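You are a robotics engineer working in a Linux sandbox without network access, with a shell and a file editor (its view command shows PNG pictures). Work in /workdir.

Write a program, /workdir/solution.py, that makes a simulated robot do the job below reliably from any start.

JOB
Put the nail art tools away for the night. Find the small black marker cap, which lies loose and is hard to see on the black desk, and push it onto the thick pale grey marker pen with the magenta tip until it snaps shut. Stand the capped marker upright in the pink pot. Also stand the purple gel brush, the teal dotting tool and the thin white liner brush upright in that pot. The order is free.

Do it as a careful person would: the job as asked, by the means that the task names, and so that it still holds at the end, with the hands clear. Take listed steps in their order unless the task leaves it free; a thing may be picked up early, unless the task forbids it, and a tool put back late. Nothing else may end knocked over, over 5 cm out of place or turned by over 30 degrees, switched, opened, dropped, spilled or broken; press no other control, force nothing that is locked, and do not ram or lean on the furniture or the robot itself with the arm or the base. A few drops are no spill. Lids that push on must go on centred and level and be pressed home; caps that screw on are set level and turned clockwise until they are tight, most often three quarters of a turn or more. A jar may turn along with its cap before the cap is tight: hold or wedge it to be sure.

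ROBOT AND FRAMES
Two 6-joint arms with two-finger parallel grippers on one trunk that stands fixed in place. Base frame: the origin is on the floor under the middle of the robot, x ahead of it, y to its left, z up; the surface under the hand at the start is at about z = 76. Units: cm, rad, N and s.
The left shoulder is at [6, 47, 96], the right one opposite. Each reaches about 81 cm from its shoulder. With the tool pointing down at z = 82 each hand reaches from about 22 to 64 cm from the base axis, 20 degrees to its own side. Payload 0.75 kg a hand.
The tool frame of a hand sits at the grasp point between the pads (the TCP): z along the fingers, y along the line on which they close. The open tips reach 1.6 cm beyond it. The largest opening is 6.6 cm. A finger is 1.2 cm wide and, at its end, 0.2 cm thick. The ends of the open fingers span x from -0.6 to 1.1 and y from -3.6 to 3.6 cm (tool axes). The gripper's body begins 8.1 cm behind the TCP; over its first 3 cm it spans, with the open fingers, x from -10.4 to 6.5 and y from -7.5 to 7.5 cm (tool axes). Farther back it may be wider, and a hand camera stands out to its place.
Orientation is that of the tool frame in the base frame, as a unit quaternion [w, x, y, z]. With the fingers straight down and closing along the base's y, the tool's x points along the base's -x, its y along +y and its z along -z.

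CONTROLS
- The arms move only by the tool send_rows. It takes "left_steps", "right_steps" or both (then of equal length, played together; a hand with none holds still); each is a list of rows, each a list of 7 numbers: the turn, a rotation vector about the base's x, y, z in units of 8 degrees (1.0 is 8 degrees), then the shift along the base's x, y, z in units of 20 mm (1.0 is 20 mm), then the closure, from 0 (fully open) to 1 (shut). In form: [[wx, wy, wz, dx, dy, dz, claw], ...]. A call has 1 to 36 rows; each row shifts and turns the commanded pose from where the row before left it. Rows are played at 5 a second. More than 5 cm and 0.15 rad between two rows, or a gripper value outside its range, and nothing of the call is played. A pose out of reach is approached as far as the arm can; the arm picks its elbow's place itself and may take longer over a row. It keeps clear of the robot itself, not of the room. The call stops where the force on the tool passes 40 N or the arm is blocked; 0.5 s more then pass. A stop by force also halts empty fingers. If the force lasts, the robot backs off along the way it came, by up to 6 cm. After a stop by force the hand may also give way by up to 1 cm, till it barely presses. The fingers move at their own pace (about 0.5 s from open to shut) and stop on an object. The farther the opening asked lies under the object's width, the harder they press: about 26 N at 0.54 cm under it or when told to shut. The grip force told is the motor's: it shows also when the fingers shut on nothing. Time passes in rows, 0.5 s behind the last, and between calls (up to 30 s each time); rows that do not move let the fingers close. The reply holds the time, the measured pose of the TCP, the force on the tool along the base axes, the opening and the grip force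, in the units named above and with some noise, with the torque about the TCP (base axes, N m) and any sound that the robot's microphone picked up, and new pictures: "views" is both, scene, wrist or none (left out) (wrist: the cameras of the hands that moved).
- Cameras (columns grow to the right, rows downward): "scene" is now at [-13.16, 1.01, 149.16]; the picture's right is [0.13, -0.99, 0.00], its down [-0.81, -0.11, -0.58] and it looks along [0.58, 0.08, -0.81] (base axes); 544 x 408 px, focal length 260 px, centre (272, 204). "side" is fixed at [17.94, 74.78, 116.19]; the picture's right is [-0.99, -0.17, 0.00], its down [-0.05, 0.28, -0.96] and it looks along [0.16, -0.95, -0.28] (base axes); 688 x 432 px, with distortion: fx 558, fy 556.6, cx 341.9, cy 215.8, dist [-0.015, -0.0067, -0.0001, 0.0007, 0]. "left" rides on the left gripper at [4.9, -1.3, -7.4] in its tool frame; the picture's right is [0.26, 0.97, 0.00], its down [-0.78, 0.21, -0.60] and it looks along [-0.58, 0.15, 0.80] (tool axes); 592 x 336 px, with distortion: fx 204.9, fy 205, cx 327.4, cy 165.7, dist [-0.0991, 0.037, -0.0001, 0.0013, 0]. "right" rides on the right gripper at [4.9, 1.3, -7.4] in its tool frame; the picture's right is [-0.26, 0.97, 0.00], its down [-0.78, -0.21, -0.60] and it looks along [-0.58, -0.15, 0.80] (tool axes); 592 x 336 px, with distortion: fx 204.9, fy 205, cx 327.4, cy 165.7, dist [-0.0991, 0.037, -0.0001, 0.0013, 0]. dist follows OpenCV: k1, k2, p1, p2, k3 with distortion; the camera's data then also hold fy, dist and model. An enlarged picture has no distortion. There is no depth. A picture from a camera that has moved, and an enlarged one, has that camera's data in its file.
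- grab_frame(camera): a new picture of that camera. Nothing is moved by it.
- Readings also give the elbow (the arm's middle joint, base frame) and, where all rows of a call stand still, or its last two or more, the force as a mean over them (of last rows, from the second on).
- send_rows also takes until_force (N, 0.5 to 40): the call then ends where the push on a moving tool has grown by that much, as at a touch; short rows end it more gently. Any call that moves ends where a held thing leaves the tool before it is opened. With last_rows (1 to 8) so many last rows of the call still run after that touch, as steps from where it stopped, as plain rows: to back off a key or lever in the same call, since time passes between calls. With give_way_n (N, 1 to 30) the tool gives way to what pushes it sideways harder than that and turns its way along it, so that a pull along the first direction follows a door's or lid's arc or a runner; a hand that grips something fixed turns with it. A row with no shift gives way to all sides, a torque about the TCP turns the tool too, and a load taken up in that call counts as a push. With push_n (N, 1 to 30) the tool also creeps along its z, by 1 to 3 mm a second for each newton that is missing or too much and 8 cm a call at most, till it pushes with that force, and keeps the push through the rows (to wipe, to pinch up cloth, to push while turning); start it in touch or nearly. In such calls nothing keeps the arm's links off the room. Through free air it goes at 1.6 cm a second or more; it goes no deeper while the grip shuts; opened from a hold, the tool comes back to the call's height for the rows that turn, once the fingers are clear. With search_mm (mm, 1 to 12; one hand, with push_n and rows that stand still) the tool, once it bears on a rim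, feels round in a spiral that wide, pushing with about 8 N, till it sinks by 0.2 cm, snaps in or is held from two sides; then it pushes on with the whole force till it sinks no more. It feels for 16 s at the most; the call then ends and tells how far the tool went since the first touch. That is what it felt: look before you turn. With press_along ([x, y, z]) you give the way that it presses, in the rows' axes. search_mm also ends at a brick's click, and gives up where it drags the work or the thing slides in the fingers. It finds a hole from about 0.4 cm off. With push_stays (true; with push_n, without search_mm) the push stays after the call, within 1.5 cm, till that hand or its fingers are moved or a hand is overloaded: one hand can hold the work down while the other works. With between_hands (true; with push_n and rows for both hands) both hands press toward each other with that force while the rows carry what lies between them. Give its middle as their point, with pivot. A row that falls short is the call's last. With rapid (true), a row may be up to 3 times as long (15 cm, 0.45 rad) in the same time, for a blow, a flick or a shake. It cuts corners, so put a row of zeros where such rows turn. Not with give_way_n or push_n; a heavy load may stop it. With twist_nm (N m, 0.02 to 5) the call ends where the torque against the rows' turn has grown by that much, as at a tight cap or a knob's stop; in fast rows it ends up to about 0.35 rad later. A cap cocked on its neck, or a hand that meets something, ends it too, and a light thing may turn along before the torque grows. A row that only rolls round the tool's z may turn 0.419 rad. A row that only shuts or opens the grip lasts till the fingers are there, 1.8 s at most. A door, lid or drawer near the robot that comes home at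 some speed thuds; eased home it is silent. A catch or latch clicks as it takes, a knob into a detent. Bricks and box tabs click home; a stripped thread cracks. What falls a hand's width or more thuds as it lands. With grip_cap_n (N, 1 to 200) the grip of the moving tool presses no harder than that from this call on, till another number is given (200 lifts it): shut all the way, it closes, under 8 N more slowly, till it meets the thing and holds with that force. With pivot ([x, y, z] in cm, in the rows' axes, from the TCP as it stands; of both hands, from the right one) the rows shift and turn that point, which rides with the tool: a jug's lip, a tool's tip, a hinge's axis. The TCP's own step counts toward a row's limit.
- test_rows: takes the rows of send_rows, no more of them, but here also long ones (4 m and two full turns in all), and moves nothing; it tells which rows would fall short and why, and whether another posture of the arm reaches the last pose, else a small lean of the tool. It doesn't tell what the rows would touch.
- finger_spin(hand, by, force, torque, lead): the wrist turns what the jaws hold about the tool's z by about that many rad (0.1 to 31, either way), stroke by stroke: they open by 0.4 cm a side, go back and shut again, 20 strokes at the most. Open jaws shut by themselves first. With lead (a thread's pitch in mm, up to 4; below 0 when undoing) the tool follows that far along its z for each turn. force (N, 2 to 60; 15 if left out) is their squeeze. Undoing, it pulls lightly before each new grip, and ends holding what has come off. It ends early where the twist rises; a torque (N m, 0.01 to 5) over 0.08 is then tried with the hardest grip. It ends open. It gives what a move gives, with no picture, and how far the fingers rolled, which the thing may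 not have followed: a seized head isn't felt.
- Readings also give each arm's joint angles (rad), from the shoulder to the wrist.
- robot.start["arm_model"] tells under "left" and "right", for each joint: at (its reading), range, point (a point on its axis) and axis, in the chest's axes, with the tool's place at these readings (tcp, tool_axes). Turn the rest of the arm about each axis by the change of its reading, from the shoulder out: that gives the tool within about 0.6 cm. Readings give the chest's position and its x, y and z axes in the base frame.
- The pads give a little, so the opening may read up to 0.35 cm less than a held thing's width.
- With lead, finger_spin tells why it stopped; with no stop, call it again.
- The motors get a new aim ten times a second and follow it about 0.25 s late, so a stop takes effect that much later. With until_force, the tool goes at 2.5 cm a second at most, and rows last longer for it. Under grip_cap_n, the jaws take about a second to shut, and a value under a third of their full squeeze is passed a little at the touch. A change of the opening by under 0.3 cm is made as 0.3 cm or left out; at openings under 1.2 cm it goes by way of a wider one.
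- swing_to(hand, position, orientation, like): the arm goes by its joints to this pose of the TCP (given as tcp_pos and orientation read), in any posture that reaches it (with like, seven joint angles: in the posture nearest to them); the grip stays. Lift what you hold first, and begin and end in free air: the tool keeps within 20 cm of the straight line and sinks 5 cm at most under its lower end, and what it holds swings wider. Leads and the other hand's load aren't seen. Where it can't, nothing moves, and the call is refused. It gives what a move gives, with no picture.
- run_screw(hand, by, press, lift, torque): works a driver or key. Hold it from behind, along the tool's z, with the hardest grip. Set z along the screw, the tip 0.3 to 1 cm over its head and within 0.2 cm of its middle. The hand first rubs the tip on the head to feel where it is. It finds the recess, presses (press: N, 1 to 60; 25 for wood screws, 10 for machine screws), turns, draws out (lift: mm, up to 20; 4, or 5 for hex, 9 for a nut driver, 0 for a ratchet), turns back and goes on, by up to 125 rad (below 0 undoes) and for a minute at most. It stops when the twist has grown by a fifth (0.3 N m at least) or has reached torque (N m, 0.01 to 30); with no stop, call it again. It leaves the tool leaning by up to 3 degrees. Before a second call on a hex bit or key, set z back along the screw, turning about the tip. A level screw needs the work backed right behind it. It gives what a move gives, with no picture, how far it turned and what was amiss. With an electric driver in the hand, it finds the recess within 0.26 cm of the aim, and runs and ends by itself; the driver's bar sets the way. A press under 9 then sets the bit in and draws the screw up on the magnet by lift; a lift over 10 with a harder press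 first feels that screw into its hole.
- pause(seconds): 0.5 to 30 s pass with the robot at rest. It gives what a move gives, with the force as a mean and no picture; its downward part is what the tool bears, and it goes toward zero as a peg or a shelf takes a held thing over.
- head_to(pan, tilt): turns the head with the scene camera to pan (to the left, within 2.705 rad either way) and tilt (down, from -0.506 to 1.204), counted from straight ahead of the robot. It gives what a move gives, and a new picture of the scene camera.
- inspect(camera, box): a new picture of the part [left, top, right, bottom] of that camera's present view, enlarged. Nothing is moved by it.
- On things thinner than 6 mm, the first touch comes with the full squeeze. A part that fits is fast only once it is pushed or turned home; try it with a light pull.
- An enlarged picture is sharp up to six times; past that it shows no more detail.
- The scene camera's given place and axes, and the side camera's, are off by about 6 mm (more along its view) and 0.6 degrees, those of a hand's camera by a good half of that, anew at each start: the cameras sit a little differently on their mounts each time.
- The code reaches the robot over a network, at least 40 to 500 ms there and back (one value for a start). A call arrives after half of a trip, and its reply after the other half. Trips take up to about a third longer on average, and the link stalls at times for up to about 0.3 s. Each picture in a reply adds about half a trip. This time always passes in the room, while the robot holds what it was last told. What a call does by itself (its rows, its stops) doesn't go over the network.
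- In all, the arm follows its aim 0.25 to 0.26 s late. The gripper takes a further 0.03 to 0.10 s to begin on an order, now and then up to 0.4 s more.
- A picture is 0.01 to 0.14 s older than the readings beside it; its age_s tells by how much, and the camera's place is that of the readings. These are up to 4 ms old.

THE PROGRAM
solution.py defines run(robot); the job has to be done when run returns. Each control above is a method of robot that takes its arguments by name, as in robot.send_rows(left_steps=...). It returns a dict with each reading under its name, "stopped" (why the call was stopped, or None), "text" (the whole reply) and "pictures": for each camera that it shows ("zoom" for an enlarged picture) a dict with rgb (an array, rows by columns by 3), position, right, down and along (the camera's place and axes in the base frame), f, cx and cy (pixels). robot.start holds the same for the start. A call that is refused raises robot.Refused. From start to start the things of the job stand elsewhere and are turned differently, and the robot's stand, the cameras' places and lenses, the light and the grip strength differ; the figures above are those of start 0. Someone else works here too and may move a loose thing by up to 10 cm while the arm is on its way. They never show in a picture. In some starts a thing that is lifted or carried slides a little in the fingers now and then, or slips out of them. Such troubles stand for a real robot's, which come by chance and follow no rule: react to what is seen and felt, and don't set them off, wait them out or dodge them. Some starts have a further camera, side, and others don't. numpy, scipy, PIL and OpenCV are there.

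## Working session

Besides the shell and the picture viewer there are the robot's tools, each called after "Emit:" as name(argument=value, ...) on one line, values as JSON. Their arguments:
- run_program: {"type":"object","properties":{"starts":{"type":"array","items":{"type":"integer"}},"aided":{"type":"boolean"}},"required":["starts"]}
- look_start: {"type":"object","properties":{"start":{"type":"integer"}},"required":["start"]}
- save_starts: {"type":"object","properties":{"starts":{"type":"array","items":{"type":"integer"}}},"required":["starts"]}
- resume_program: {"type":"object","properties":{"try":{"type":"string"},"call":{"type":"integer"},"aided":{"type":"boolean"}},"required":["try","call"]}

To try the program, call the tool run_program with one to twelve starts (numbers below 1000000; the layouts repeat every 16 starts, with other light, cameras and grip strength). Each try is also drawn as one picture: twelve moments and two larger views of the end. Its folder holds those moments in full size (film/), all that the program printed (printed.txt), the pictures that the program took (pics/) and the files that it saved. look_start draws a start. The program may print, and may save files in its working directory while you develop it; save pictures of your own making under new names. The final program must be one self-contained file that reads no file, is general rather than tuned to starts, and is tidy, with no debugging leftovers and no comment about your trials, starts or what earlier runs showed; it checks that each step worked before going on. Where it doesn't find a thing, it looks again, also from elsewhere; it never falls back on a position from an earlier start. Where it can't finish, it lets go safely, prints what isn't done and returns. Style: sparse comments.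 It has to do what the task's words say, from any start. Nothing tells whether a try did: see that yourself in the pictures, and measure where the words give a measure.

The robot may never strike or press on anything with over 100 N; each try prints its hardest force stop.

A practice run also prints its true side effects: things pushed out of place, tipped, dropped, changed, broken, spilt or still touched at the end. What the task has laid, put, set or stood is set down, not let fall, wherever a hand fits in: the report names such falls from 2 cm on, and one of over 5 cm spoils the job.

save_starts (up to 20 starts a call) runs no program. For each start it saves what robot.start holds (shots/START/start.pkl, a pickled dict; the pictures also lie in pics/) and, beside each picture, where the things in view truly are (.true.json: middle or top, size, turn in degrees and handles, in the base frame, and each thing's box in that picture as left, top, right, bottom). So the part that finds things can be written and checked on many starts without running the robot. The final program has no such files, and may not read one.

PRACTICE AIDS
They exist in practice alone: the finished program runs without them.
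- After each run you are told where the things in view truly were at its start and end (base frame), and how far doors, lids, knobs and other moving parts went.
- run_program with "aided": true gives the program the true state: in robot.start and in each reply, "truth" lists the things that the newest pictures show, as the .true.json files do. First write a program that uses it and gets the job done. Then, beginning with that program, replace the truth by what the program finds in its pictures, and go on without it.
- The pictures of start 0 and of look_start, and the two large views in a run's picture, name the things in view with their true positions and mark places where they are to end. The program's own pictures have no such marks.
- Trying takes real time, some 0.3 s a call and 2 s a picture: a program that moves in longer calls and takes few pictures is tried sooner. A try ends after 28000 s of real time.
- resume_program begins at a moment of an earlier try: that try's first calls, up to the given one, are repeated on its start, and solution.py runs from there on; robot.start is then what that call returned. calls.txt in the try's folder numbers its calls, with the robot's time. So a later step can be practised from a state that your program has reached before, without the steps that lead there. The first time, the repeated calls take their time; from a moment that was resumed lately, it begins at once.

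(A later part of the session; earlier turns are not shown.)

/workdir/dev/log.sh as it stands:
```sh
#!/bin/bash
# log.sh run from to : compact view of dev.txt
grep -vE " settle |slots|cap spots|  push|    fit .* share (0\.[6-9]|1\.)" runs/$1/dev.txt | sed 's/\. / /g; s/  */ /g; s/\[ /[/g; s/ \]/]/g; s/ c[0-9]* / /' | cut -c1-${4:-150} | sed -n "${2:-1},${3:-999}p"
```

```bash
cd /workdir && dev/log.sh 030_start48 | cut -c1-200 | head -150
```

```text
[4-4] t8 locate True [0.96 0.96] pot [53.21 2.27 79.75] ax [0 0 1.] d [0.61 0.07 -0.05] tilt 0
[4-4] t8 locate True [0.64 0.63] marker [39.78 5.28 76.58] ax [-1 0 0.] d [0.68 0.28 -0.02] tilt 90
[4-4] t8 locate True [0.91 0.67] gel brush [31.52 13.44 76.4] ax [-1 0.02 0] d [0.62 0.44 0] tilt 90
[4-4] t8 locate True [0.93 0.93] dotting tool [31.22 -8.83 76.4] ax [-1 -0 0.] d [0.52 0.17 0] tilt 90
[4-4] t8 locate True [0.62 0.61] liner brush [46.33 17.37 76.4] ax [-1 0.01 0] d [0.63 0.37 0] tilt 90
[0-35] t110 calibrate 
left [0.96 -0.18 0.33 -1.66 -0.53 0.51] [-0.03 0.08 -0.08] [-0.03 -0.37 0.23]
right [0.65 -1.04 0.51 -2.64 -0.39 1.3] [-0.34 0.53 -0] [-0.26 0.08 -0.02]
marker [38.83 5.06 76.58] ax [-1 0 0.] d [-0.27 0.06 -0.02] tilt 90
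gel brush [30.77 13.08 76.4] ax [-1 0.01 0] d [-0.13 0.08 0] tilt 90
dotting tool [30.49 -8.83 76.4] ax [-1 0 0.] d [-0.21 0.17 0] tilt 90
liner brush [45.44 16.97 76.4] ax [-1 0.01 0] d [-0.26 -0.03 0] tilt 90
[36-36] t110 locate True [0.96 0.96] pot [52.1 2.16 79.75] ax [0 0 1.] d [-0.5 -0.04 -0.05] tilt 0
[44-44] t127 locate True [0.65 0.46] cap [44.8 -7.91 77.1] ax [0 0 1.] d [-0.2 0.09 0] tilt 0
[36-44] t127 find_cap cap [44.8 -7.91 77.1] ax [0 0 1.] d [-0.2 0.09 0] tilt 0
[46-46] t131 locate True [0.96 0.96] pot [52.1 2.16 79.75] ax [0 0 1.] d [-0.5 -0.04 -0.05] tilt 0
[46-46] t131 plan_capping 70 cost 4.4 left foot [34 0 76.] point [-0 -1 0.] pick [0 0.4]
[50-50] t147 locate True [0.91 0.69] marker [38.84 5.01 76.58] ax [-1 0 0.] d [-0.26 0.01 -0.02] tilt 90
 fit marker share 0.00 x [0 0 0.]
[46-53] take TROUBLE the marker is not under the hand
[57-57] t160 locate True [0.96 0.96] pot [52.1 2.16 79.75] ax [0 0 1.] d [-0.5 -0.04 -0.05] tilt 0
[57-57] t160 locate True [0.65 0.61] marker [30.83 4.54 76.58] ax [-1 0 0.] d [-0.17 0.14 -0.02] tilt 90
[58-58] t160 locate True [0.96 0.35] pot [52.09 2.16 79.75] ax [0 0 1.] d [-0.51 -0.04 -0.05] tilt 0
[58-58] t160 plan_capping 0 
[62-62] t171 locate True [0.88 0.34] cap [44.75 -7.92 77.1] ax [0 0 1.] d [-0.25 0.08 0] tilt 0
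[67-68] t182 grip right 0 -> 1.11
[58-69] t184 take right cap [44.65 -7.93 80.58] ax [0.01 0.01 1] d [-0.25 0.07 -0.02] tilt 1 grasp [0.7 0.25] hold [0.45 -0 1.81] [-0.24 0 -0.97]
[72-74] t197 let_go right loose
[70-74] t197 put_down right
[77-77] t203 locate True [0.96 0.96] pot [52.1 2.16 79.75] ax [0 0 1.] d [-0.5 -0.04 -0.05] tilt 0
[78-78] t203 locate True [0.96 0.96] pot [52.1 2.16 79.75] ax [0 0 1.] d [-0.5 -0.04 -0.05] tilt 0
[78-78] t203 plan_capping 0 
[82-82] t214 locate True [0.74 0.74] marker [30.77 4.51 76.58] ax [-1 0 0.] d [-0.23 0.11 -0.02] tilt 90
[87-88] t224 grip left 0 -> 1.11
[78-89] t226 take left marker [30.71 4.55 80.47] ax [-1 -0 -0.] d [-0.39 0.05 -0.03] tilt 90 grasp [7 0 0 1.] hold [-6.61 -0 1] [1 0 -0.]
[89-92] t226 check_hold 0.35 marker [30.84 4.54 80.52] ax [-1 -0.01 0.04] d [-0.36 0.14 -0.08] tilt 90 hold [-6.74 0.03 1.21] [1 -0.01 -0.05]
[94-96] t238 let_go left loose
[89-96] t238 put_down left
[99-99] t243 locate True [0.96 0.96] pot [52.1 2.16 79.75] ax [0 0 1.] d [-0.5 -0.04 -0.05] tilt 0
[99-99] t243 locate True [0.63 0.62] marker [34.64 4.26 76.58] ax [-1 0.02 0] d [-0.26 0.06 -0.02] tilt 90
[103-103] t252 locate True [0.93 0.69] gel brush [30.67 13.07 76.4] ax [-1 0.01 0] d [-0.23 0.07 0] tilt 90
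[108-109] t262 grip left 0 -> 0.69
[99-110] t264 take left gel brush [30.74 12.87 80.55] ax [-1 0 -0.] d [-0.36 0.07 -0.05] tilt 90 grasp [9.2 0.22 0] hold [-8.52 0 3.34] [0.97 -0 -0.23
[112-113] t277 watch_pot right tcp [45.84 -12.41 108.3] eye [43.82 -19.71 112.68] room 6.0
[115-116] t277 check_hold 0.29 gel brush [54.5 2.03 92.26] ax [0.2 -0.02 0.98] d [-0.2 -0.07 0.06] tilt 12 hold [-8.41 -0.22 3.49] [0.97 0.02 -0.23]
[116-116] t277 locate True [0.94 0.94] pot [52.42 2.18 79.75] ax [0 0 1.] d [-0.18 -0.02 -0.05] tilt 0
[121-121] t285 locate True [0.71 0.28] pot [52.35 2.24 79.75] ax [0 0 1.] d [-0.25 0.04 -0.05] tilt 0
[121-123] t292 let_go left potted
[128-128] t298 locate True [0.8 0.8] pot [52.29 2.22 79.75] ax [0 0 1.] d [-0.31 0.02 -0.05] tilt 0
[128-128] t298 locate_in_pot True [0.84 0.74] gel brush [54.66 2.24 83.38] ax [0.25 0.01 0.97] d [-0.34 -0.06 0.08] tilt 15 butt [0.63 -0.02] lean 14
[130-130] t304 locate True [0.91 0.52] pot [52.1 2.16 79.75] ax [0 0 1.] d [-0.5 -0.04 -0.05] tilt 0
[133-133] t304 locate True [0.76 0.76] pot [52.19 2.22 79.75] ax [0 0 1.] d [-0.41 0.02 -0.05] tilt 0
[133-133] t304 locate_in_pot True [0.87 0.67] gel brush [54.6 2.24 83.36] ax [0.26 0.01 0.97] d [-0.4 -0.06 0.06] tilt 15 butt [0.59 -0.03] lean 15
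[137-137] t314 locate True [0.93 0.93] dotting tool [30.47 -8.9 76.4] ax [-1 0 0.] d [-0.33 0.1 0] tilt 90
[143-144] t325 grip right 0 -> 0.69
[133-145] t328 take right dotting tool [30.64 -8.7 80.3] ax [-1 -0 -0.01] d [-0.36 0.2 0] tilt 91 grasp [9.2 0.22 0] hold [-8.5 -0 3.43] [0.97 0 -0.23
[147-148] t341 watch_pot left tcp [46.01 15.05 108.46] eye [43.87 22.44 112.69] room 6.0
[150-151] t341 check_hold 0.17 dotting tool [52.5 4.5 92.48] ax [0.04 0.2 0.98] d [-0.2 -0 0.08] tilt 12 hold [-8.59 0.1 3.35] [0.97 -0 -0.23]
[151-151] t341 locate True [0.85 0.85] pot [52.47 2.13 79.75] ax [0 0 1.] d [-0.13 -0.07 -0.05] tilt 0
[156-156] t349 locate False [0.58 0.58] pot
[156-158] t355 let_go right potted
[163-163] t362 locate True [0.74 0.74] pot [52.28 2.17 79.75] ax [0 0 1.] d [-0.32 -0.03 -0.05] tilt 0
[163-163] t362 locate_in_pot True [0.7 0.49] gel brush [54.73 2.16 83.35] ax [0.26 0 0.96] d [-0.27 -0.14 0.05] tilt 15 butt [0.59 -0.04] lean 15
[163-163] t362 locate_in_pot True [0.75 0.73] dotting tool [52.46 4.62 83.52] ax [0.03 0.25 0.97] d [-0.44 -0.08 0.02] tilt 15 butt [-0.02 0.67] lean 
[165-165] t368 locate True [0.83 0.7] pot [52.09 2.15 79.75] ax [0 0 1.] d [-0.51 -0.05 -0.05] tilt 0
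[168-168] t368 locate True [0.72 0.72] pot [52.19 2.22 79.75] ax [0 0 1.] d [-0.41 0.02 -0.05] tilt 0
[168-168] t368 locate_in_pot True [0.76 0.72] gel brush [54.62 2.21 83.35] ax [0.26 0 0.97] d [-0.38 -0.09 0.05] tilt 15 butt [0.57 -0.04] lean 15
[168-168] t368 locate_in_pot True [0.85 0.66] dotting tool [52.54 4.61 83.53] ax [0.05 0.24 0.97] d [-0.36 -0.09 0.03] tilt 15 butt [-0 0.66] lean 14
[172-172] t378 locate True [0.63 0.5] liner brush [45.47 16.96 76.4] ax [-1 0.01 0] d [-0.23 -0.04 0] tilt 90
[177-178] t388 grip left 0 -> 0.65
[168-179] t390 take left liner brush [45.4 16.71 80.38] ax [-1 0.01 0] d [-0.3 -0.09 -0.02] tilt 90 grasp [9.2 0.38 -0.05] hold [-8.12 0 4.77] [0.93 -
[180-181] t402 watch_pot right tcp [46.72 -12.97 109.01] eye [43.59 -19.85 113.42] room 6.0
[183-184] t402 check_hold 0.31 liner brush [52.96 0.22 91.64] ax [0.05 -0.21 0.98] d [-0.14 -0.18 -0.16] tilt 13 hold [-8.17 0.07 5.06] [0.93 -0.01 -0
[184-184] t402 locate True [0.84 0.84] pot [52.39 1.88 79.75] ax [0 0 1.] d [-0.21 -0.32 -0.05] tilt 0
[189-189] t411 locate False [0.62 0.62] pot
[189-191] t417 let_go left potted
[196-196] t424 locate True [0.78 0.78] pot [52.31 2.21 79.75] ax [0 0 1.] d [-0.29 0.01 -0.05] tilt 0
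[196-196] t424 locate_in_pot True [0.61 0.64] gel brush [54.66 2.24 83.37] ax [0.25 0.01 0.97] d [-0.34 -0.06 0.07] tilt 15 butt [0.58 -0.05] lean 14
[196-196] t424 locate_in_pot True [0.84 0.68] dotting tool [52.57 4.59 83.54] ax [0.04 0.24 0.97] d [-0.33 -0.11 0.04] tilt 15 butt [-0 0.67] lean 14
[196-196] t424 locate_in_pot True [0.63 0.32] liner brush [52.3 -0.22 83.61] ax [0.01 -0.23 0.97] d [-0.5 0.08 0.11] tilt 14 butt [-0.11 -0.78] lean 1
[198-198] t430 locate True [0.78 0.39] pot [52.08 2.15 79.75] ax [0 0 1.] d [-0.52 -0.05 -0.05] tilt 0
[201-201] t430 locate True [0.74 0.74] pot [52.22 2.2 79.75] ax [0 0 1.] d [-0.38 0 -0.05] tilt 0
[201-201] t430 locate_in_pot True [0.59 0.3] gel brush [54.71 2.1 83.33] ax [0.27 -0.01 0.96] d [-0.29 -0.2 0.03] tilt 15 butt [0.55 -0.05] lean 16
[201-201] t430 locate_in_pot True [0.85 0.68] dotting tool [52.52 4.64 83.52] ax [0.04 0.24 0.97] d [-0.38 -0.06 0.02] tilt 15 butt [-0.01 0.67] lean 
[201-201] t430 locate_in_pot True [0.66 0.35] liner brush [52.33 -0.3 83.58] ax [0.04 -0.24 0.97] d [-0.47 -0 0.08] tilt 14 butt [-0.2 -0.76] lean 14
[202-202] t430 locate True [0.78 0.36] pot [52.08 2.15 79.75] ax [0 0 1.] d [-0.52 -0.05 -0.05] tilt 0
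[205-205] t430 locate True [0.74 0.74] pot [52.22 2.2 79.75] ax [0 0 1.] d [-0.38 0 -0.05] tilt 0
[205-205] t430 locate_in_pot True [0.6 0.52] gel brush [54.67 2.14 83.34] ax [0.27 0 0.96] d [-0.33 -0.16 0.04] tilt 15 butt [0.55 -0.07] lean 16
[205-205] t430 locate_in_pot True [0.82 0.7] dotting tool [52.55 4.6 83.53] ax [0.04 0.24 0.97] d [-0.35 -0.1 0.03] tilt 15 butt [0.01 0.67] lean 14
[205-205] t430 locate_in_pot True [0.66 0.32] liner brush [52.32 -0.29 83.58] ax [0.04 -0.24 0.97] d [-0.48 0.01 0.08] tilt 14 butt [-0.21 -0.76] lean
[205-205] t430 plan_capping 20 cost 6.6 left foot [38 4 76.] point [-0.34 -0.94 0] pick [1.05 0.25]
[209-209] t450 locate True [0.91 0.68] marker [34.65 4.21 76.58] ax [-1 0.02 0] d [-0.25 0.01 -0.02] tilt 90
[215-216] t462 grip left 0 -> 1.11
[205-217] t464 take left marker [34.58 4.06 80.49] ax [-1 0.01 -0] d [-0.42 0.06 -0.11] tilt 90 grasp [8.2 0.44 0] hold [-6.93 0 4.71] [0.9 0 -0.43]
[219-222] t471 check_hold 0.19 marker [37.99 4.08 84.6] ax [-0 -0.01 1] d [-0.31 -0.12 -0.1] tilt 0 hold [-7.05 -0.04 4.86] [0.9 0 -0.43]
[224-227] t476 check_hold 0.09 marker [37.94 3.89 81.85] ax [-0 0 1.] d [-0.36 -0.11 -0.15] tilt 0 hold [-7.05 -0.11 4.91] [0.9 0 -0.43]
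 fit cap share 0.38 x [0.17 -0.03]
[231-231] t484 locate True [0.87 0.47] cap [38.89 -4.06 77.1] ax [0 0 1.] d [-0.21 0.04 0] tilt 0
[235-236] t494 grip right 0 -> 1.11
[227-237] t496 take right cap [38.83 -4.15 81.07] ax [0 0 1.] d [-0.27 0.05 -0.03] tilt 0 grasp [1.05 0.25] hold [0.36 -0 1.79] [-0.25 0 -0.97]
[239-240] t500 sight_seat [0.04 0.21 0.22] cap [38.16 3.88 89.74] ax [-0 0.01 1] d [-0.24 0.08 -0.06] tilt 1
[245-247] t509 sight_mouth True [-0.16 -0.17 1.57] F [-5 -8 2.] w 1.11 true [-0.2 -0.2 1.6] tilt 0 0
[250-252] t518 sight_mouth True [-0.18 -0.25 1.39] F [3 5 -1.] w 1.09 true [-0.2 -0.2 1.4] tilt 0 1
[253-255] t522 sight_mouth True [-0 0.04 0.71] F [-2 -2 6.] w 1.09 true [0 0 0.8] tilt 0 1
[238-255] t522 start_cap 
 STOP 268 stopped in row 3 (right hand): the force on the tool passed its limit at 40 N (the readings are from after the stop); the commanded pose is 
[255-269] t543 press False r dp [0.04 -0.02 -0.18] dr 0.005 F [5 7 3] w 1.0
 SOUND 270 heard: snap
[273-274] t551 grip right 0 -> 0.82
[274-275] t552 press True r dp [0.06 -0.02 0.71] dr 0.004 F [14 20 3] w 0.82
[275-277] t557 let_go right on
[277-279] t557 neck_shows False
[285-286] t583 watch_pot right tcp [47.04 -13.34 108.9] eye [45.13 -20.72 113.2] room 6.0
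[288-289] t583 check_hold 0.46 marker [50.66 2.38 91.49] ax [-0.21 0.01 0.98] d [-0.34 -0.02 0.19] tilt 12 hold [-7.13 -0.16 5.36] [0.88 0 -0.47]
[289-289] t583 locate True [0.9 0.9] pot [52.31 2.21 79.75] ax [0 0 1.] d [-0.29 0.01 -0.05] tilt 0
[296-296] t594 locate True [0.77 0.77] pot [52.35 2.2 79.75] ax [0 0 1.] d [-0.25 -0 -0.05] tilt 0
[296-298] t599 let_go left potted
[303-303] t607 locate True [0.74 0.74] pot [52.31 2.21 79.75] ax [0 0 1.] d [-0.29 0.01 -0.05] tilt 0
[303-303] t607 locate_in_pot False [0.32 0.43] marker
[303-303] t607 locate_in_pot True [0.62 0.62] gel brush [54.7 2.11 83.35] ax [0.26 0.01 0.96] d [-0.3 -0.19 0.05] tilt 15 butt [0.53 -0.16] lean 15
[303-303] t607 locate_in_pot True [0.84 0.62] dotting tool [52.56 4.61 83.54] ax [0.03 0.24 0.97] d [-0.34 -0.09 0.04] tilt 15 butt [0.02 0.66] lean 1
[303-303] t607 locate_in_pot True [0.64 0.2] liner brush [52.28 -0.24 83.6] ax [0.03 -0.23 0.97] d [-0.42 0.06 0.1] tilt 14 butt [-0.25 -0.78] lean 13
[311-311] t635 locate_in_pot True [0.51 0.31] marker [50.06 2.26 82.46] ax [-0.25 0.01 0.97] d [-0.64 0.06 0.16] tilt 13 butt [-0.73 -0] lean 14
calls 312 time 637.3 cpu 65.995325096
```

```bash
cd /workdir && cat dev/log.sh; wc -l dev/p*.py; ls runs/030_start48 | head -20; cat runs/030_start48/printed.txt | head -30
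```

```text
#!/bin/bash
# log.sh run from to : compact view of dev.txt
grep -vE " settle |slots|cap spots|  push|    fit .* share (0\.[6-9]|1\.)" runs/$1/dev.txt | sed 's/\. / /g; s/  */ /g; s/\[ /[/g; s/ \]/]/g; s/ c[0-9]* / /' | cut -c1-${4:-150} | sed -n "${2:-1},${3:-999}p"
   81 dev/p1_core.py
  540 dev/p2_vision.py
  222 dev/p3_arm.py
   48 dev/p4_cal.py
  196 dev/p5_rig.py
  201 dev/p6_find.py
  447 dev/p7_job.py
   65 dev/pnp.py
   16 dev/probe.py
 1816 total
calls.pkl
calls.txt
dev.txt
film
film.png
fit_004_001_pot_scene.jpg
fit_004_002_mar_scene.jpg
fit_004_003_gel_scene.jpg
fit_004_004_dot_scene.jpg
fit_004_005_lin_scene.jpg
fit_036_006_pot_scene.jpg
fit_044_007_cap_right.jpg
fit_044_008_cap_right.jpg
fit_044_009_cap_right.jpg
fit_044_010_cap_right.jpg
fit_046_011_pot_scene.jpg
fit_050_012_mar_left.jpg
fit_053_013_mar_left.jpg
fit_057_014_pot_scene.jpg
fit_057_015_mar_scene.jpg
Setback: the marker is not under the hand.
Setback: the cap has to be moved first.
Setback: the marker has to be moved first.
The marker is capped and all four tools stand in the pot.
```

```bash
cd /workdir && cat dev/p7_job.py
```

```text
# ---------------------------------------------------------------- taking and putting down

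def pinch(thing, along, rotation, gap=0.0):
    """The tool's pose with the fingertips around a place on a thing and a gap above the desk."""
    position = thing.at(along) - rotation @ (FINGERTIP - 0.25 * Z)
    return position + Z * (gap - tip_height((position, rotation), 2 * thing.radius)), rotation


def tip_height(pose, opening):
    return (pose[0] + hand_shape(round(opening, 1))[:2] @ pose[1].T)[..., 2].min() - DESK


def side_grasp(thing, along, lean, tilt, facing=1):
    """Across a lying thing, the fingers leaning towards its base and tilted about its axis."""
    down = turn(thing.axis * tilt) @ (-Z * np.cos(lean) - thing.axis * np.sin(lean))
    return pinch(thing, along, frame(down, thing.axis * facing))


def top_grasp(thing, azimuth, lean):
    """Over a standing thing, the fingers leaning along an azimuth."""
    down = heading(azimuth) * np.sin(lean) - Z * np.cos(lean)
    return pinch(thing, 0.45, frame(down, -heading(azimuth)), 0.1)


def ranked(options):
    return sorted((option for option in options if np.isfinite(option[0])), key=lambda option: option[0])


def best(options, trouble):
    """What follows the cost in the cheapest option."""
    options = ranked(options)
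    if not options:
        raise Trouble(trouble)
    return options[0][1:]


def pose_cost(arm, poses, opening, beads, least=0.25):
    cost = max(arm.strain(arm.joints(pose)) for pose in poses)
    return cost + crowding(min(hand_gap(pose, opening, beads) for pose in poses), least) if np.isfinite(cost) else cost


AZIMUTHS = np.arange(36) * np.pi / 18
HOVER = 8.5


class Handler(Scout):
    """Takes things from the desk and puts them back."""

    def grasps(self, arm, thing, makeshift=False):
        """Ways for a hand to take a thing, as (cost, function that gives the pose), the best first.

        Makeshift ways are only good for moving it to a better place.
        """
        if thing.axis[2] > 0.7:
            ways = [(2 * (lean - 0.2) ** 2, top_grasp, azimuth, lean) for azimuth in AZIMUTHS[::2] for lean in (0.1, 0.25, 0.4, 0.55)]
        elif makeshift:
            ways = [(0.06 * (along - 7) ** 2 + 2 * lean ** 2 + 2 * tilt ** 2 - 0.3 * facing, side_grasp, along, lean, tilt, facing)
                    for along, lean, tilt, facing
                    in grid((2.5, 4.5, 7, 9.5) if thing.is_rod else [0.7], span(-0.6, 0.6, 0.3), span(-0.6, 0.6, 0.2), (1, -1))]
        else:
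            along, lean = {'marker': (8.2, 0.44), 'cap': (0.5, 0.8)}.get(thing.name, (9.2, 0.38))
            ways = [(25 * tilt ** 2 + 4 * less, side_grasp, along, lean - less, tilt)
                    for less, tilt in grid((0, 0.08, 0.16), span(-0.3, 0.3, 0.05))]
        beads, opening = self.obstacles(skip=[thing]), 2 * thing.radius + 1.4
        ways = [(cost, functools.partial(way, thing, *numbers)) for cost, way, *numbers in ways]
        return ranked((cost + pose_cost(arm, [raised(way(), d) for d in (0, 2.5, 5, 8)], opening, beads, 0), way) for cost, way in ways)

    def take(self, arm, thing, grasp):
        """Pick a thing up from the desk, looking at it twice on the way down."""
        planned, ends = thing.at(thing.body / 2), np.array([0, thing.length])
        self.grip(arm, FULL_OPENING)
        self.travel(arm, raised(grasp(), 8))
        if not self.locate(thing, [self.look(arm, thing.at(ends), 2.5)], planned, 3) or norm(thing.at(thing.body / 2) - planned) > 2:
            thing.state = 'lost'
            raise Trouble(f'the {thing.name} is not where it was')
        self.grip(arm, 2 * thing.radius + 1.4)
        self.slide(arm, raised(grasp(), 1.6 if thing.is_rod else 2.6), 0.25)
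        if not measure(thing, [self.look(arm, thing.at(ends), 1.0)], 0.2):
            thing.state = 'lost'
            raise Trouble(f'the {thing.name} is not under the hand')
        self.slide(arm, grasp(), 0.15, pace=0.6)
        if thing.is_rod or thing.misses:
            touching = raised(grasp(), -0.35 * min(thing.is_rod + thing.misses, 2))
            self.drive(arm, self.line(arm, touching), free=False, pace=0.4)
        self.grip(arm, 0)
        if arm.opening < 2 * thing.radius - 0.45:
            thing.state, thing.misses = 'lost', thing.misses + 1
            raise Trouble(f'the fingers missed the {thing.name}')
        base, axis = hold_of(arm.pose(), thing.pose)
        arm.load, arm.hold, thing.state = thing, (base * [1, 0, 1], unit(axis * [1, 0, 1])), 'held'
        self.slide(arm, raised(arm.pose(), 4))

    def onlookers(self, arm, points):
        """Pictures of what a hand is doing, from the other hand and the head."""
        return [self.look(camera, points, 3.5) for camera in (self.other(arm), self.head)]

    def check_hold(self, arm, onlookers=None):
        """Measure how a rod sits in the fingers; tell how far an end of it has shifted."""
        rod, (position, rotation), ends = arm.load, arm.pose(), np.array([0, arm.load.length])
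        before = rod.at(ends)
        onlookers = onlookers or self.onlookers(arm, before)
        views = [self.look(arm, before, 2.5)] + onlookers
        base, axis = arm.hold
        along, across = (FINGERTIP - base) @ axis, np.cross(Y, axis)

        def family(x):
            turned = unit(axis + across * x[..., 3:4] + Y * x[..., 4:5])
            middle = base + axis * (along + x[..., :1]) + across * x[..., 1:2] + Y * x[..., 2:3]
            return position + (middle - turned * along) @ rotation.T, turned @ rotation.T

        spread = np.array([0.5, 0.2, 0.1, 0.1, 0.03])
        trials = grid(span(-2.4, 2.4, 0.4), (-0.4, 0, 0.4), [0], span(-0.6, 0.6, 0.04), [0])
        slid = search(rod, views, family, trials, spread / 2, keep=1)[0][1]
        refine = functools.partial(fit, rod, views, family, spread=spread, reaches=(0.5, 0.25, 0.12, 0.07), drifting=onlookers)
        rival = refine(slid)[1]
        x, share = refine(np.zeros(5))
        if rival > share + 0.05:
            x, share = refine(slid)
        if share > 0.4:
            rod.pose = family(x)
            arm.note_hold()
        return norm(rod.at(ends) - before).max()

    def let_go(self, arm, state):
        thing, arm.load = arm.load, None
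        thing.state = state
        self.grip(arm, 2 * thing.radius + 1.0)
        self.slide(arm, backed(arm.pose(), 6), pace=0.8)

    def put_down(self, arm):
        """Set a hand's load down on a free part of the desk that both hands reach."""
        thing, beads, options = arm.load, self.obstacles(arm), []
        if thing.is_rod:
            self.check_hold(arm)
        for place in grid(span(32, 46, 3.5), span(-12, 12, 4)):
            rests = [(abs(swing) + (not thing.is_rod), thing.lying(np.r_[place, np.pi + swing]), -Z) for swing in span(-1.5, 1.5, 0.5)]
            rests += [(0, thing.standing(place), heading(azimuth)) for azimuth in AZIMUTHS[::3] if not thing.is_rod]
            for cost, rest, pointing in rests:
                pose = tool_pose(arm.hold, rest, pointing)
                pose = raised(pose, max(0.05 - tip_height(pose, arm.opening), 0))
                cost += 0.01 * norm(place - [39, 0]) ** 2 + 5 * crowding(bead_gap(thing.beads(rest), beads) - 0.5)
                options.append((cost + pose_cost(arm, [pose, raised(pose, 4), backed(pose, 6)], 2.4, beads), pose))
        pose, = best(options, f'there is no room to put the {thing.name} down')
        self.travel(arm, raised(pose, 4))
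        self.slide(arm, pose, 0.25, pace=0.8)
        self.let_go(arm, 'loose')

    def withdraw(self, arm):
        """Move a hand straight away from what it was working at."""
        pose = arm.pose()
        if arm.load:
            over_pot = norm((arm.load.base - self.pot.base)[:2]) < self.pot.radius + 1
            rise = max(DESK + (self.pot.length + 1.8 if over_pot else 3) - arm.load.base[2], 2.5 * (arm.load is self.cap))
            if rise > 1:
                self.slide(arm, raised(pose, rise), 0.6)
        else:
            away = backed(pose, np.clip(5 - self.room(arm, arm.q, self.obstacles(arm)), 0, 5))
            if norm(away[0] - pose[0]) > 1 and away[0][2] > pose[0][2] and np.isfinite(arm.strain(arm.joints(away))):
                self.slide(arm, away)

    def clear_hands(self):
        """Empty both hands and park them."""
        for arm in sorted(self.arms, key=lambda arm: (arm.load is not None, arm.load is not self.cap)):
            self.withdraw(arm)
            if arm.load:
                self.put_down(arm)
            self.park(arm)
            if arm.claw:
                self.grip(arm, FULL_OPENING)

    def bring_nearer(self, thing):
        """Move a thing to where there is more room to work on it."""
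        options = [(cost, arm, grasp) for arm in self.arms for cost, grasp in self.grasps(arm, thing, makeshift=True)[:1]]
        if not options:
            thing.state = 'lost'
        arm, grasp = best(options, f'the {thing.name} cannot be reached')
        self.take(arm, thing, grasp)
        raise Trouble(f'the {thing.name} has to be moved first')


# ---------------------------------------------------------------- the job

class Job(Handler):
    """Caps the marker and stands the tools in the pot."""

    TRIES = 9
    NECK_TOP, PECKS, HARDEST_PUSH = 1.2, 25, 35

    def stands(self, arm, hold):
        """Places where a hand can stand the marker on the desk, as (cost, foot, pointing), the best first."""
        beads, options = self.obstacles(skip=[self.marker]), []
        for foot in grid(span(30, 46, 4), span(-16, 16, 4), [DESK]):
            cost = crowding(bead_gap(self.marker.beads((foot, Z)), beads) - 1.5) + 0.03 * abs(foot[0] - 40)
            for pointing in heading(AZIMUTHS) if np.isfinite(cost) else ():
                pose = tool_pose(hold, (foot, Z), pointing)
                options.append((cost + pose_cost(arm, [pose, raised(pose, 4)], 1.2, beads), foot, pointing))
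        return ranked(options)

    def presses(self, arm, hold, seat, beads):
        """Ways for a hand to have the cap home on the marker, as (cost, pointing), the best first."""
        poses = [(tool_pose(hold, seat, pointing), pointing) for pointing in heading(AZIMUTHS)]
        return ranked((pose_cost(arm, [shifted(pose, seat[1] * d) for d in (0, 5)], 2.4, beads), pointing) for pose, pointing in poses)

    def plan_capping(self):
        """Plans of which hand takes the marker, how, where it stands it, and how the other hand takes the cap."""
        plans, things = [], self.obstacles(skip=[self.marker, self.cap])
        for holder in self.arms:
            presser = self.other(holder)
            picks = self.grasps(presser, self.cap)[:6]
            for grasp_cost, grasp in self.grasps(holder, self.marker)[:1] if picks else ():
                hold = hold_of(grasp(), self.marker.pose)
                grasp_cost += min([5] + [slot[0] / 2 for slot in self.slots(holder, self.marker, hold)[:1]])
                for stand_cost, foot, pointing in self.stands(holder, hold)[:40]:
                    beads = np.r_[things, holder.beads(tool_pose(hold, (foot, Z), pointing), 1.2), self.marker.beads((foot, Z))[:12]]
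                    for pick_cost, pick in picks:
                        press = self.presses(presser, hold_of(pick(), self.cap.pose), (foot + Z * self.marker.body, Z), beads)
                        cost = pose_cost(presser, [raised(pick(), d) for d in (0, 4, 8)], 4, beads, 1) + press[0][0] if press else np.inf
                        plans.append((grasp_cost + stand_cost + pick_cost + cost, holder, grasp, foot, pointing, pick))
        return ranked(plans)

    def stand_marker(self, arm, foot, pointing):
        self.travel(arm, tool_pose(arm.hold, (foot + Z * 3, Z), pointing))
        self.check_hold(arm)
        for _ in range(3):
            pose = tool_pose(arm.hold, (foot - Z * 0.05, Z), pointing)
            if not np.isfinite(pose_cost(arm, [pose], arm.opening, self.obstacles(arm), 0)):
                break
            self.slide(arm, raised(pose, 0.8), 0.3)
            self.slide(arm, pose, 0.2, pace=0.4)
            if self.check_hold(arm) < 0.4:
                return
        raise Trouble('the marker does not stand straight')

    def sight_seat(self, arm):
        """Where the cap has to go, as the camera of the hand that holds it sees the marker standing on the desk."""
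        marker = self.marker

        def family(x):
            return marker.base + x, marker.axis

        view = self.look(arm, marker.at(np.array([7, 13])), 1.2)
        lift = Z * np.clip(DESK - marker.base[2], -0.1, 0.4)
        shift, share = fit(marker, [view], family, lift, [0.2, 0.2, 0.05])
        return marker.at(marker.body) + (shift if share > 0.4 else lift)

    def sight_mouth(self, arm, seat):
        """Where the cap has to go, from the gap between its mouth and the neck as both hands see it."""
        points = self.marker.at(np.array([9.5, 12.5]))
        views = [self.look(camera, points, 1.2) for camera in (self.other(arm), arm)]
        offset = mouth_offset(self.cap, self.marker, arm.pose()[1], views)
        return seat if offset is None else self.cap.base - offset

    def start_cap(self, arm, pointing):
        """Try the cap lightly on the neck until it goes over; return its seat.

        It lands a little short, because the arm gives way outwards as it presses.
        """
        def above(height, aside=0.0):
            return tool_pose(arm.hold, (seat + aside + axis * height, axis), pointing)

        def over():
            return (self.cap.base - seat) @ axis < self.NECK_TOP - 0.25

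        seat, axis = self.marker.at(self.marker.body), self.marker.axis
        short = unit((arm.shoulder - seat) * [1, 1, 0]) * 0.22
        self.slide(arm, above(2.6), 0.2)
        seat = self.sight_seat(arm)
        for count in range(self.PECKS):
            scatter = self.rng.normal(size=3) * [1, 1, 0] * min(0.006 * count, 0.1)
            self.slide(arm, above(self.NECK_TOP + 0.7, short + scatter), pace=0.4)
            self.slide(arm, above(self.NECK_TOP + 0.3, short + scatter), 0.1, pace=0.4)
            seat = self.sight_mouth(arm, seat)
            way = above(self.NECK_TOP - 0.05, short + scatter), above(self.NECK_TOP - 0.6, scatter)
            self.drive(arm, [arm.joints(pose) for pose in way], free=False, pace=0.2)
            if over():
                seat = self.sight_mouth(arm, seat)
                if over():
                    return seat
        raise Trouble('the cap does not go over the neck')

    def press(self, arm, home):
        """Push the cap down, harder and harder and keeping it straight, until it snaps; tell whether it did."""
        axis = self.marker.axis
        for _ in range(20):
            height = (arm.pose()[0] - home[0]) @ axis
            if 'snap' in self.heard or arm.force @ axis > self.HARDEST_PUSH or height < -0.6:
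                break
            straighten = arm.joints(shifted(home, axis * height)) - arm.q
            if self.command(arm, [arm.aim + arm.push(-3 * axis) + 0.7 * straighten], pace=0.3, rest=2):
                break
        self.drive(arm, [arm.q])
        return 'snap' in self.heard

    def neck_shows(self):
        """Whether either hand's camera sees the magenta neck of the marker."""
        points = self.marker.at(self.marker.body + span(-0.6, 1.8, 0.1))
        views = [self.look(arm, points, 1.2) for arm in self.arms]
        return any(((view.value('magenta', points) > 0.5) & view.shows(points)).sum() > 2 for view in views)

    def cap_marker(self):
        """Stand the marker on the desk with one hand and press the cap on with the other. It stays in the first."""
        marker, cap = self.marker, self.cap
        plans = self.plan_capping()
        if not plans:
            self.bring_nearer(max(marker, cap, key=lambda thing: norm(thing.at(thing.body / 2) - [39, 0, DESK])))
        _, holder, grasp, foot, pointing, pick = plans[0]
        presser = self.other(holder)
        self.park(presser)
        self.take(holder, marker, grasp)
        self.stand_marker(holder, foot, pointing)
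        self.take(presser, cap, pick)
        seat = marker.at(marker.body), marker.axis
        pointing, = best(self.presses(presser, presser.hold, seat, self.obstacles(presser, [marker])), 'the cap cannot be brought to the marker')
        self.travel(presser, shifted(tool_pose(presser.hold, seat, pointing), marker.axis * 5))
        self.heard = ''
        home = tool_pose(presser.hold, (self.start_cap(presser, pointing), marker.axis), pointing)
        snapped = self.press(presser, home)
        if not snapped:
            self.grip(presser, 2.4)
            self.slide(presser, shifted(home, marker.axis * 1.3), 0.15)
            self.grip(presser, 0)
            snapped = self.press(presser, shifted(home, marker.axis * 0.5))
        if not snapped and self.neck_shows():
            raise Trouble('the cap did not snap on')
        bare = marker.tip, marker.length
        marker.tip, marker.length = 'black', marker.body + cap.length
        self.let_go(presser, 'on')
        if self.neck_shows():
            cap.state, (marker.tip, marker.length) = 'lost', bare
            raise Trouble('the cap is not on the marker')
        self.park(presser)
        return holder

    def slots(self, arm, rod, hold):
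        """Ways for a hand to stand a rod in the pot, leaning towards the rim, as (cost, pose), the best first.

        The far side is filled first, so that the hand need not come down among the tips of the others.
        """
        pot, options, opening = self.pot, [], 2 * rod.radius + 1.0
        potted = [other for other in self.rods if other.state == 'potted']
        beads = self.obstacles(skip=[rod, self.cap] + potted)
        company = np.concatenate([other.beads() for other in potted] + [[[0, 0, 0, 1.0]]])
        passed = np.concatenate([company - [0, 0, height, 0] for height in range(7)])
        passed = passed[passed[:, 2] > DESK + pot.length - 2]
        for outward in heading(AZIMUTHS[::2]):
            butt = pot.at(POT_FLOOR) + outward * 0.75
            axis = unit(pot.at(pot.length) + outward * (POT_MOUTH - rod.radius - 0.3) - butt)
            own = rod.beads((butt, axis))
            cost = 3.5 * (len(potted) < 3) * (1 - outward[0]) + min(2 * np.exp(-bead_gap(own[:8], company) / 0.4), 2.5)
            cost += 3 * np.exp(-bead_gap(own[10:], company))
            for pointing in heading(AZIMUTHS):
                for rise in (0.2, 0.8, 1.4):
                    pose = tool_pose(hold, (butt + Z * rise, axis), pointing)
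                    effort = pose_cost(arm, [pose, raised(pose, 4), raised(pose, HOVER), backed(pose, 6)], opening, beads, 0.55)
                    if np.isfinite(effort):
                        gap = hand_gap(pose, opening, passed)
                        options.append((cost + effort + 3 * rise + 4 * np.exp(-gap / 0.6) + 30 * max(0.4 - gap, 0), pose))
                    if np.isfinite(effort) or not np.isfinite(arm.strain(arm.joints(pose))):
                        break
        return ranked(options)

    def fetch(self, rod):
        """Take a rod with the hand that can best stand it in the pot."""
        options = []
        for arm in self.arms:
            for cost, grasp in self.grasps(arm, rod)[:1]:
                options += [(cost + slot[0], arm, grasp) for slot in self.slots(arm, rod, hold_of(grasp(), rod.pose))[:1]]
        if not options:
            self.bring_nearer(rod)
        arm, grasp = best(options, f'the {rod.name} cannot be reached')
        self.park(self.other(arm))
        self.take(arm, rod, grasp)
        return arm

    def lower_into_pot(self, arm):
        """Bring a rod over the pot and down into it; tell whether both were where they should be."""
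        pot, rod = self.pot, arm.load
        pose, = best(self.slots(arm, rod, arm.hold), f'the {arm.name} hand cannot bring the {rod.name} to the pot')
        (butt, axis), pointing, before = arm.carried(pose), pose[1][:, 2], pot.base
        self.park(self.other(arm))
        self.travel(arm, raised(pose, HOVER))
        self.watch_pot(self.other(arm))
        views = self.onlookers(arm, [pot.base, rod.at(rod.length)])
        if max(self.check_hold(arm, views), self.follow_pot(views)) > 0.9:
            return False
        pose = tool_pose(arm.hold, (butt + pot.base - before, axis), pointing)
        self.slide(arm, raised(pose, HOVER), 0.25)
        self.slide(arm, raised(pose, 1.0), 0.25)
        self.slide(arm, pose, 0.25, pace=0.5)
        return self.follow_pot([self.view_of_pot(camera) for camera in (self.other(arm), self.head)]) < 1.5

    def stand_in_pot(self, arm):
        rod = arm.load
        for _ in range(5):
            self.withdraw(arm)
            if self.lower_into_pot(arm):
                break
        else:
            raise Trouble(f'the {rod.name} could not be lined up with the pot')
        self.let_go(arm, 'potted')
        self.park(arm)
        self.grip(arm, FULL_OPENING)
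        if rod not in self.review_pot() and not self.look_in_pot(rod):
            if self.locate(rod, [self.survey()]):
                raise Trouble(f'the {rod.name} did not stay in the pot')
            print(f'The {rod.name} was let go inside the pot, but is hidden there.')

    def put_away(self, rod):
        bare = rod.tip == 'magenta'
        for thing in [self.cap] * bare + [rod]:
            self.clear_hands()
            self.take_stock()
            self.find(thing)
        if rod.state != 'potted':
            self.stand_in_pot(self.cap_marker() if bare else self.fetch(rod))

    def work(self):
        tries = dict.fromkeys(self.rods, 0)
        for _ in range(self.TRIES * len(self.rods)):
            waiting = [rod for rod in self.rods if rod.state != 'potted' and tries[rod] < self.TRIES]
            if not waiting:
                break
            rod = min(waiting, key=lambda rod: tries[rod] // 3)
            tries[rod] += 1
            try:
                if not self.calibrated:
                    self.calibrate()
                self.put_away(rod)
            except (Trouble, self.robot.Refused) as trouble:
                print(f'Setback: {trouble}.')

    def finish(self):
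        """Let go of everything, move the hands clear and say what is left to do."""
        for _ in range(3):
            with contextlib.suppress(Trouble, self.robot.Refused):
                self.clear_hands()
        left = ['cap the marker'] * (self.cap.state != 'on')
        left += [f'stand the {rod.name} in the pot' for rod in self.rods if rod.state != 'potted']
        print('Not done: ' + ', '.join(left) + '.' if left else 'The marker is capped and all four tools stand in the pot.')


def run(robot):
    job = Job(robot)
    try:
        job.work()
    finally:
        job.finish()
```

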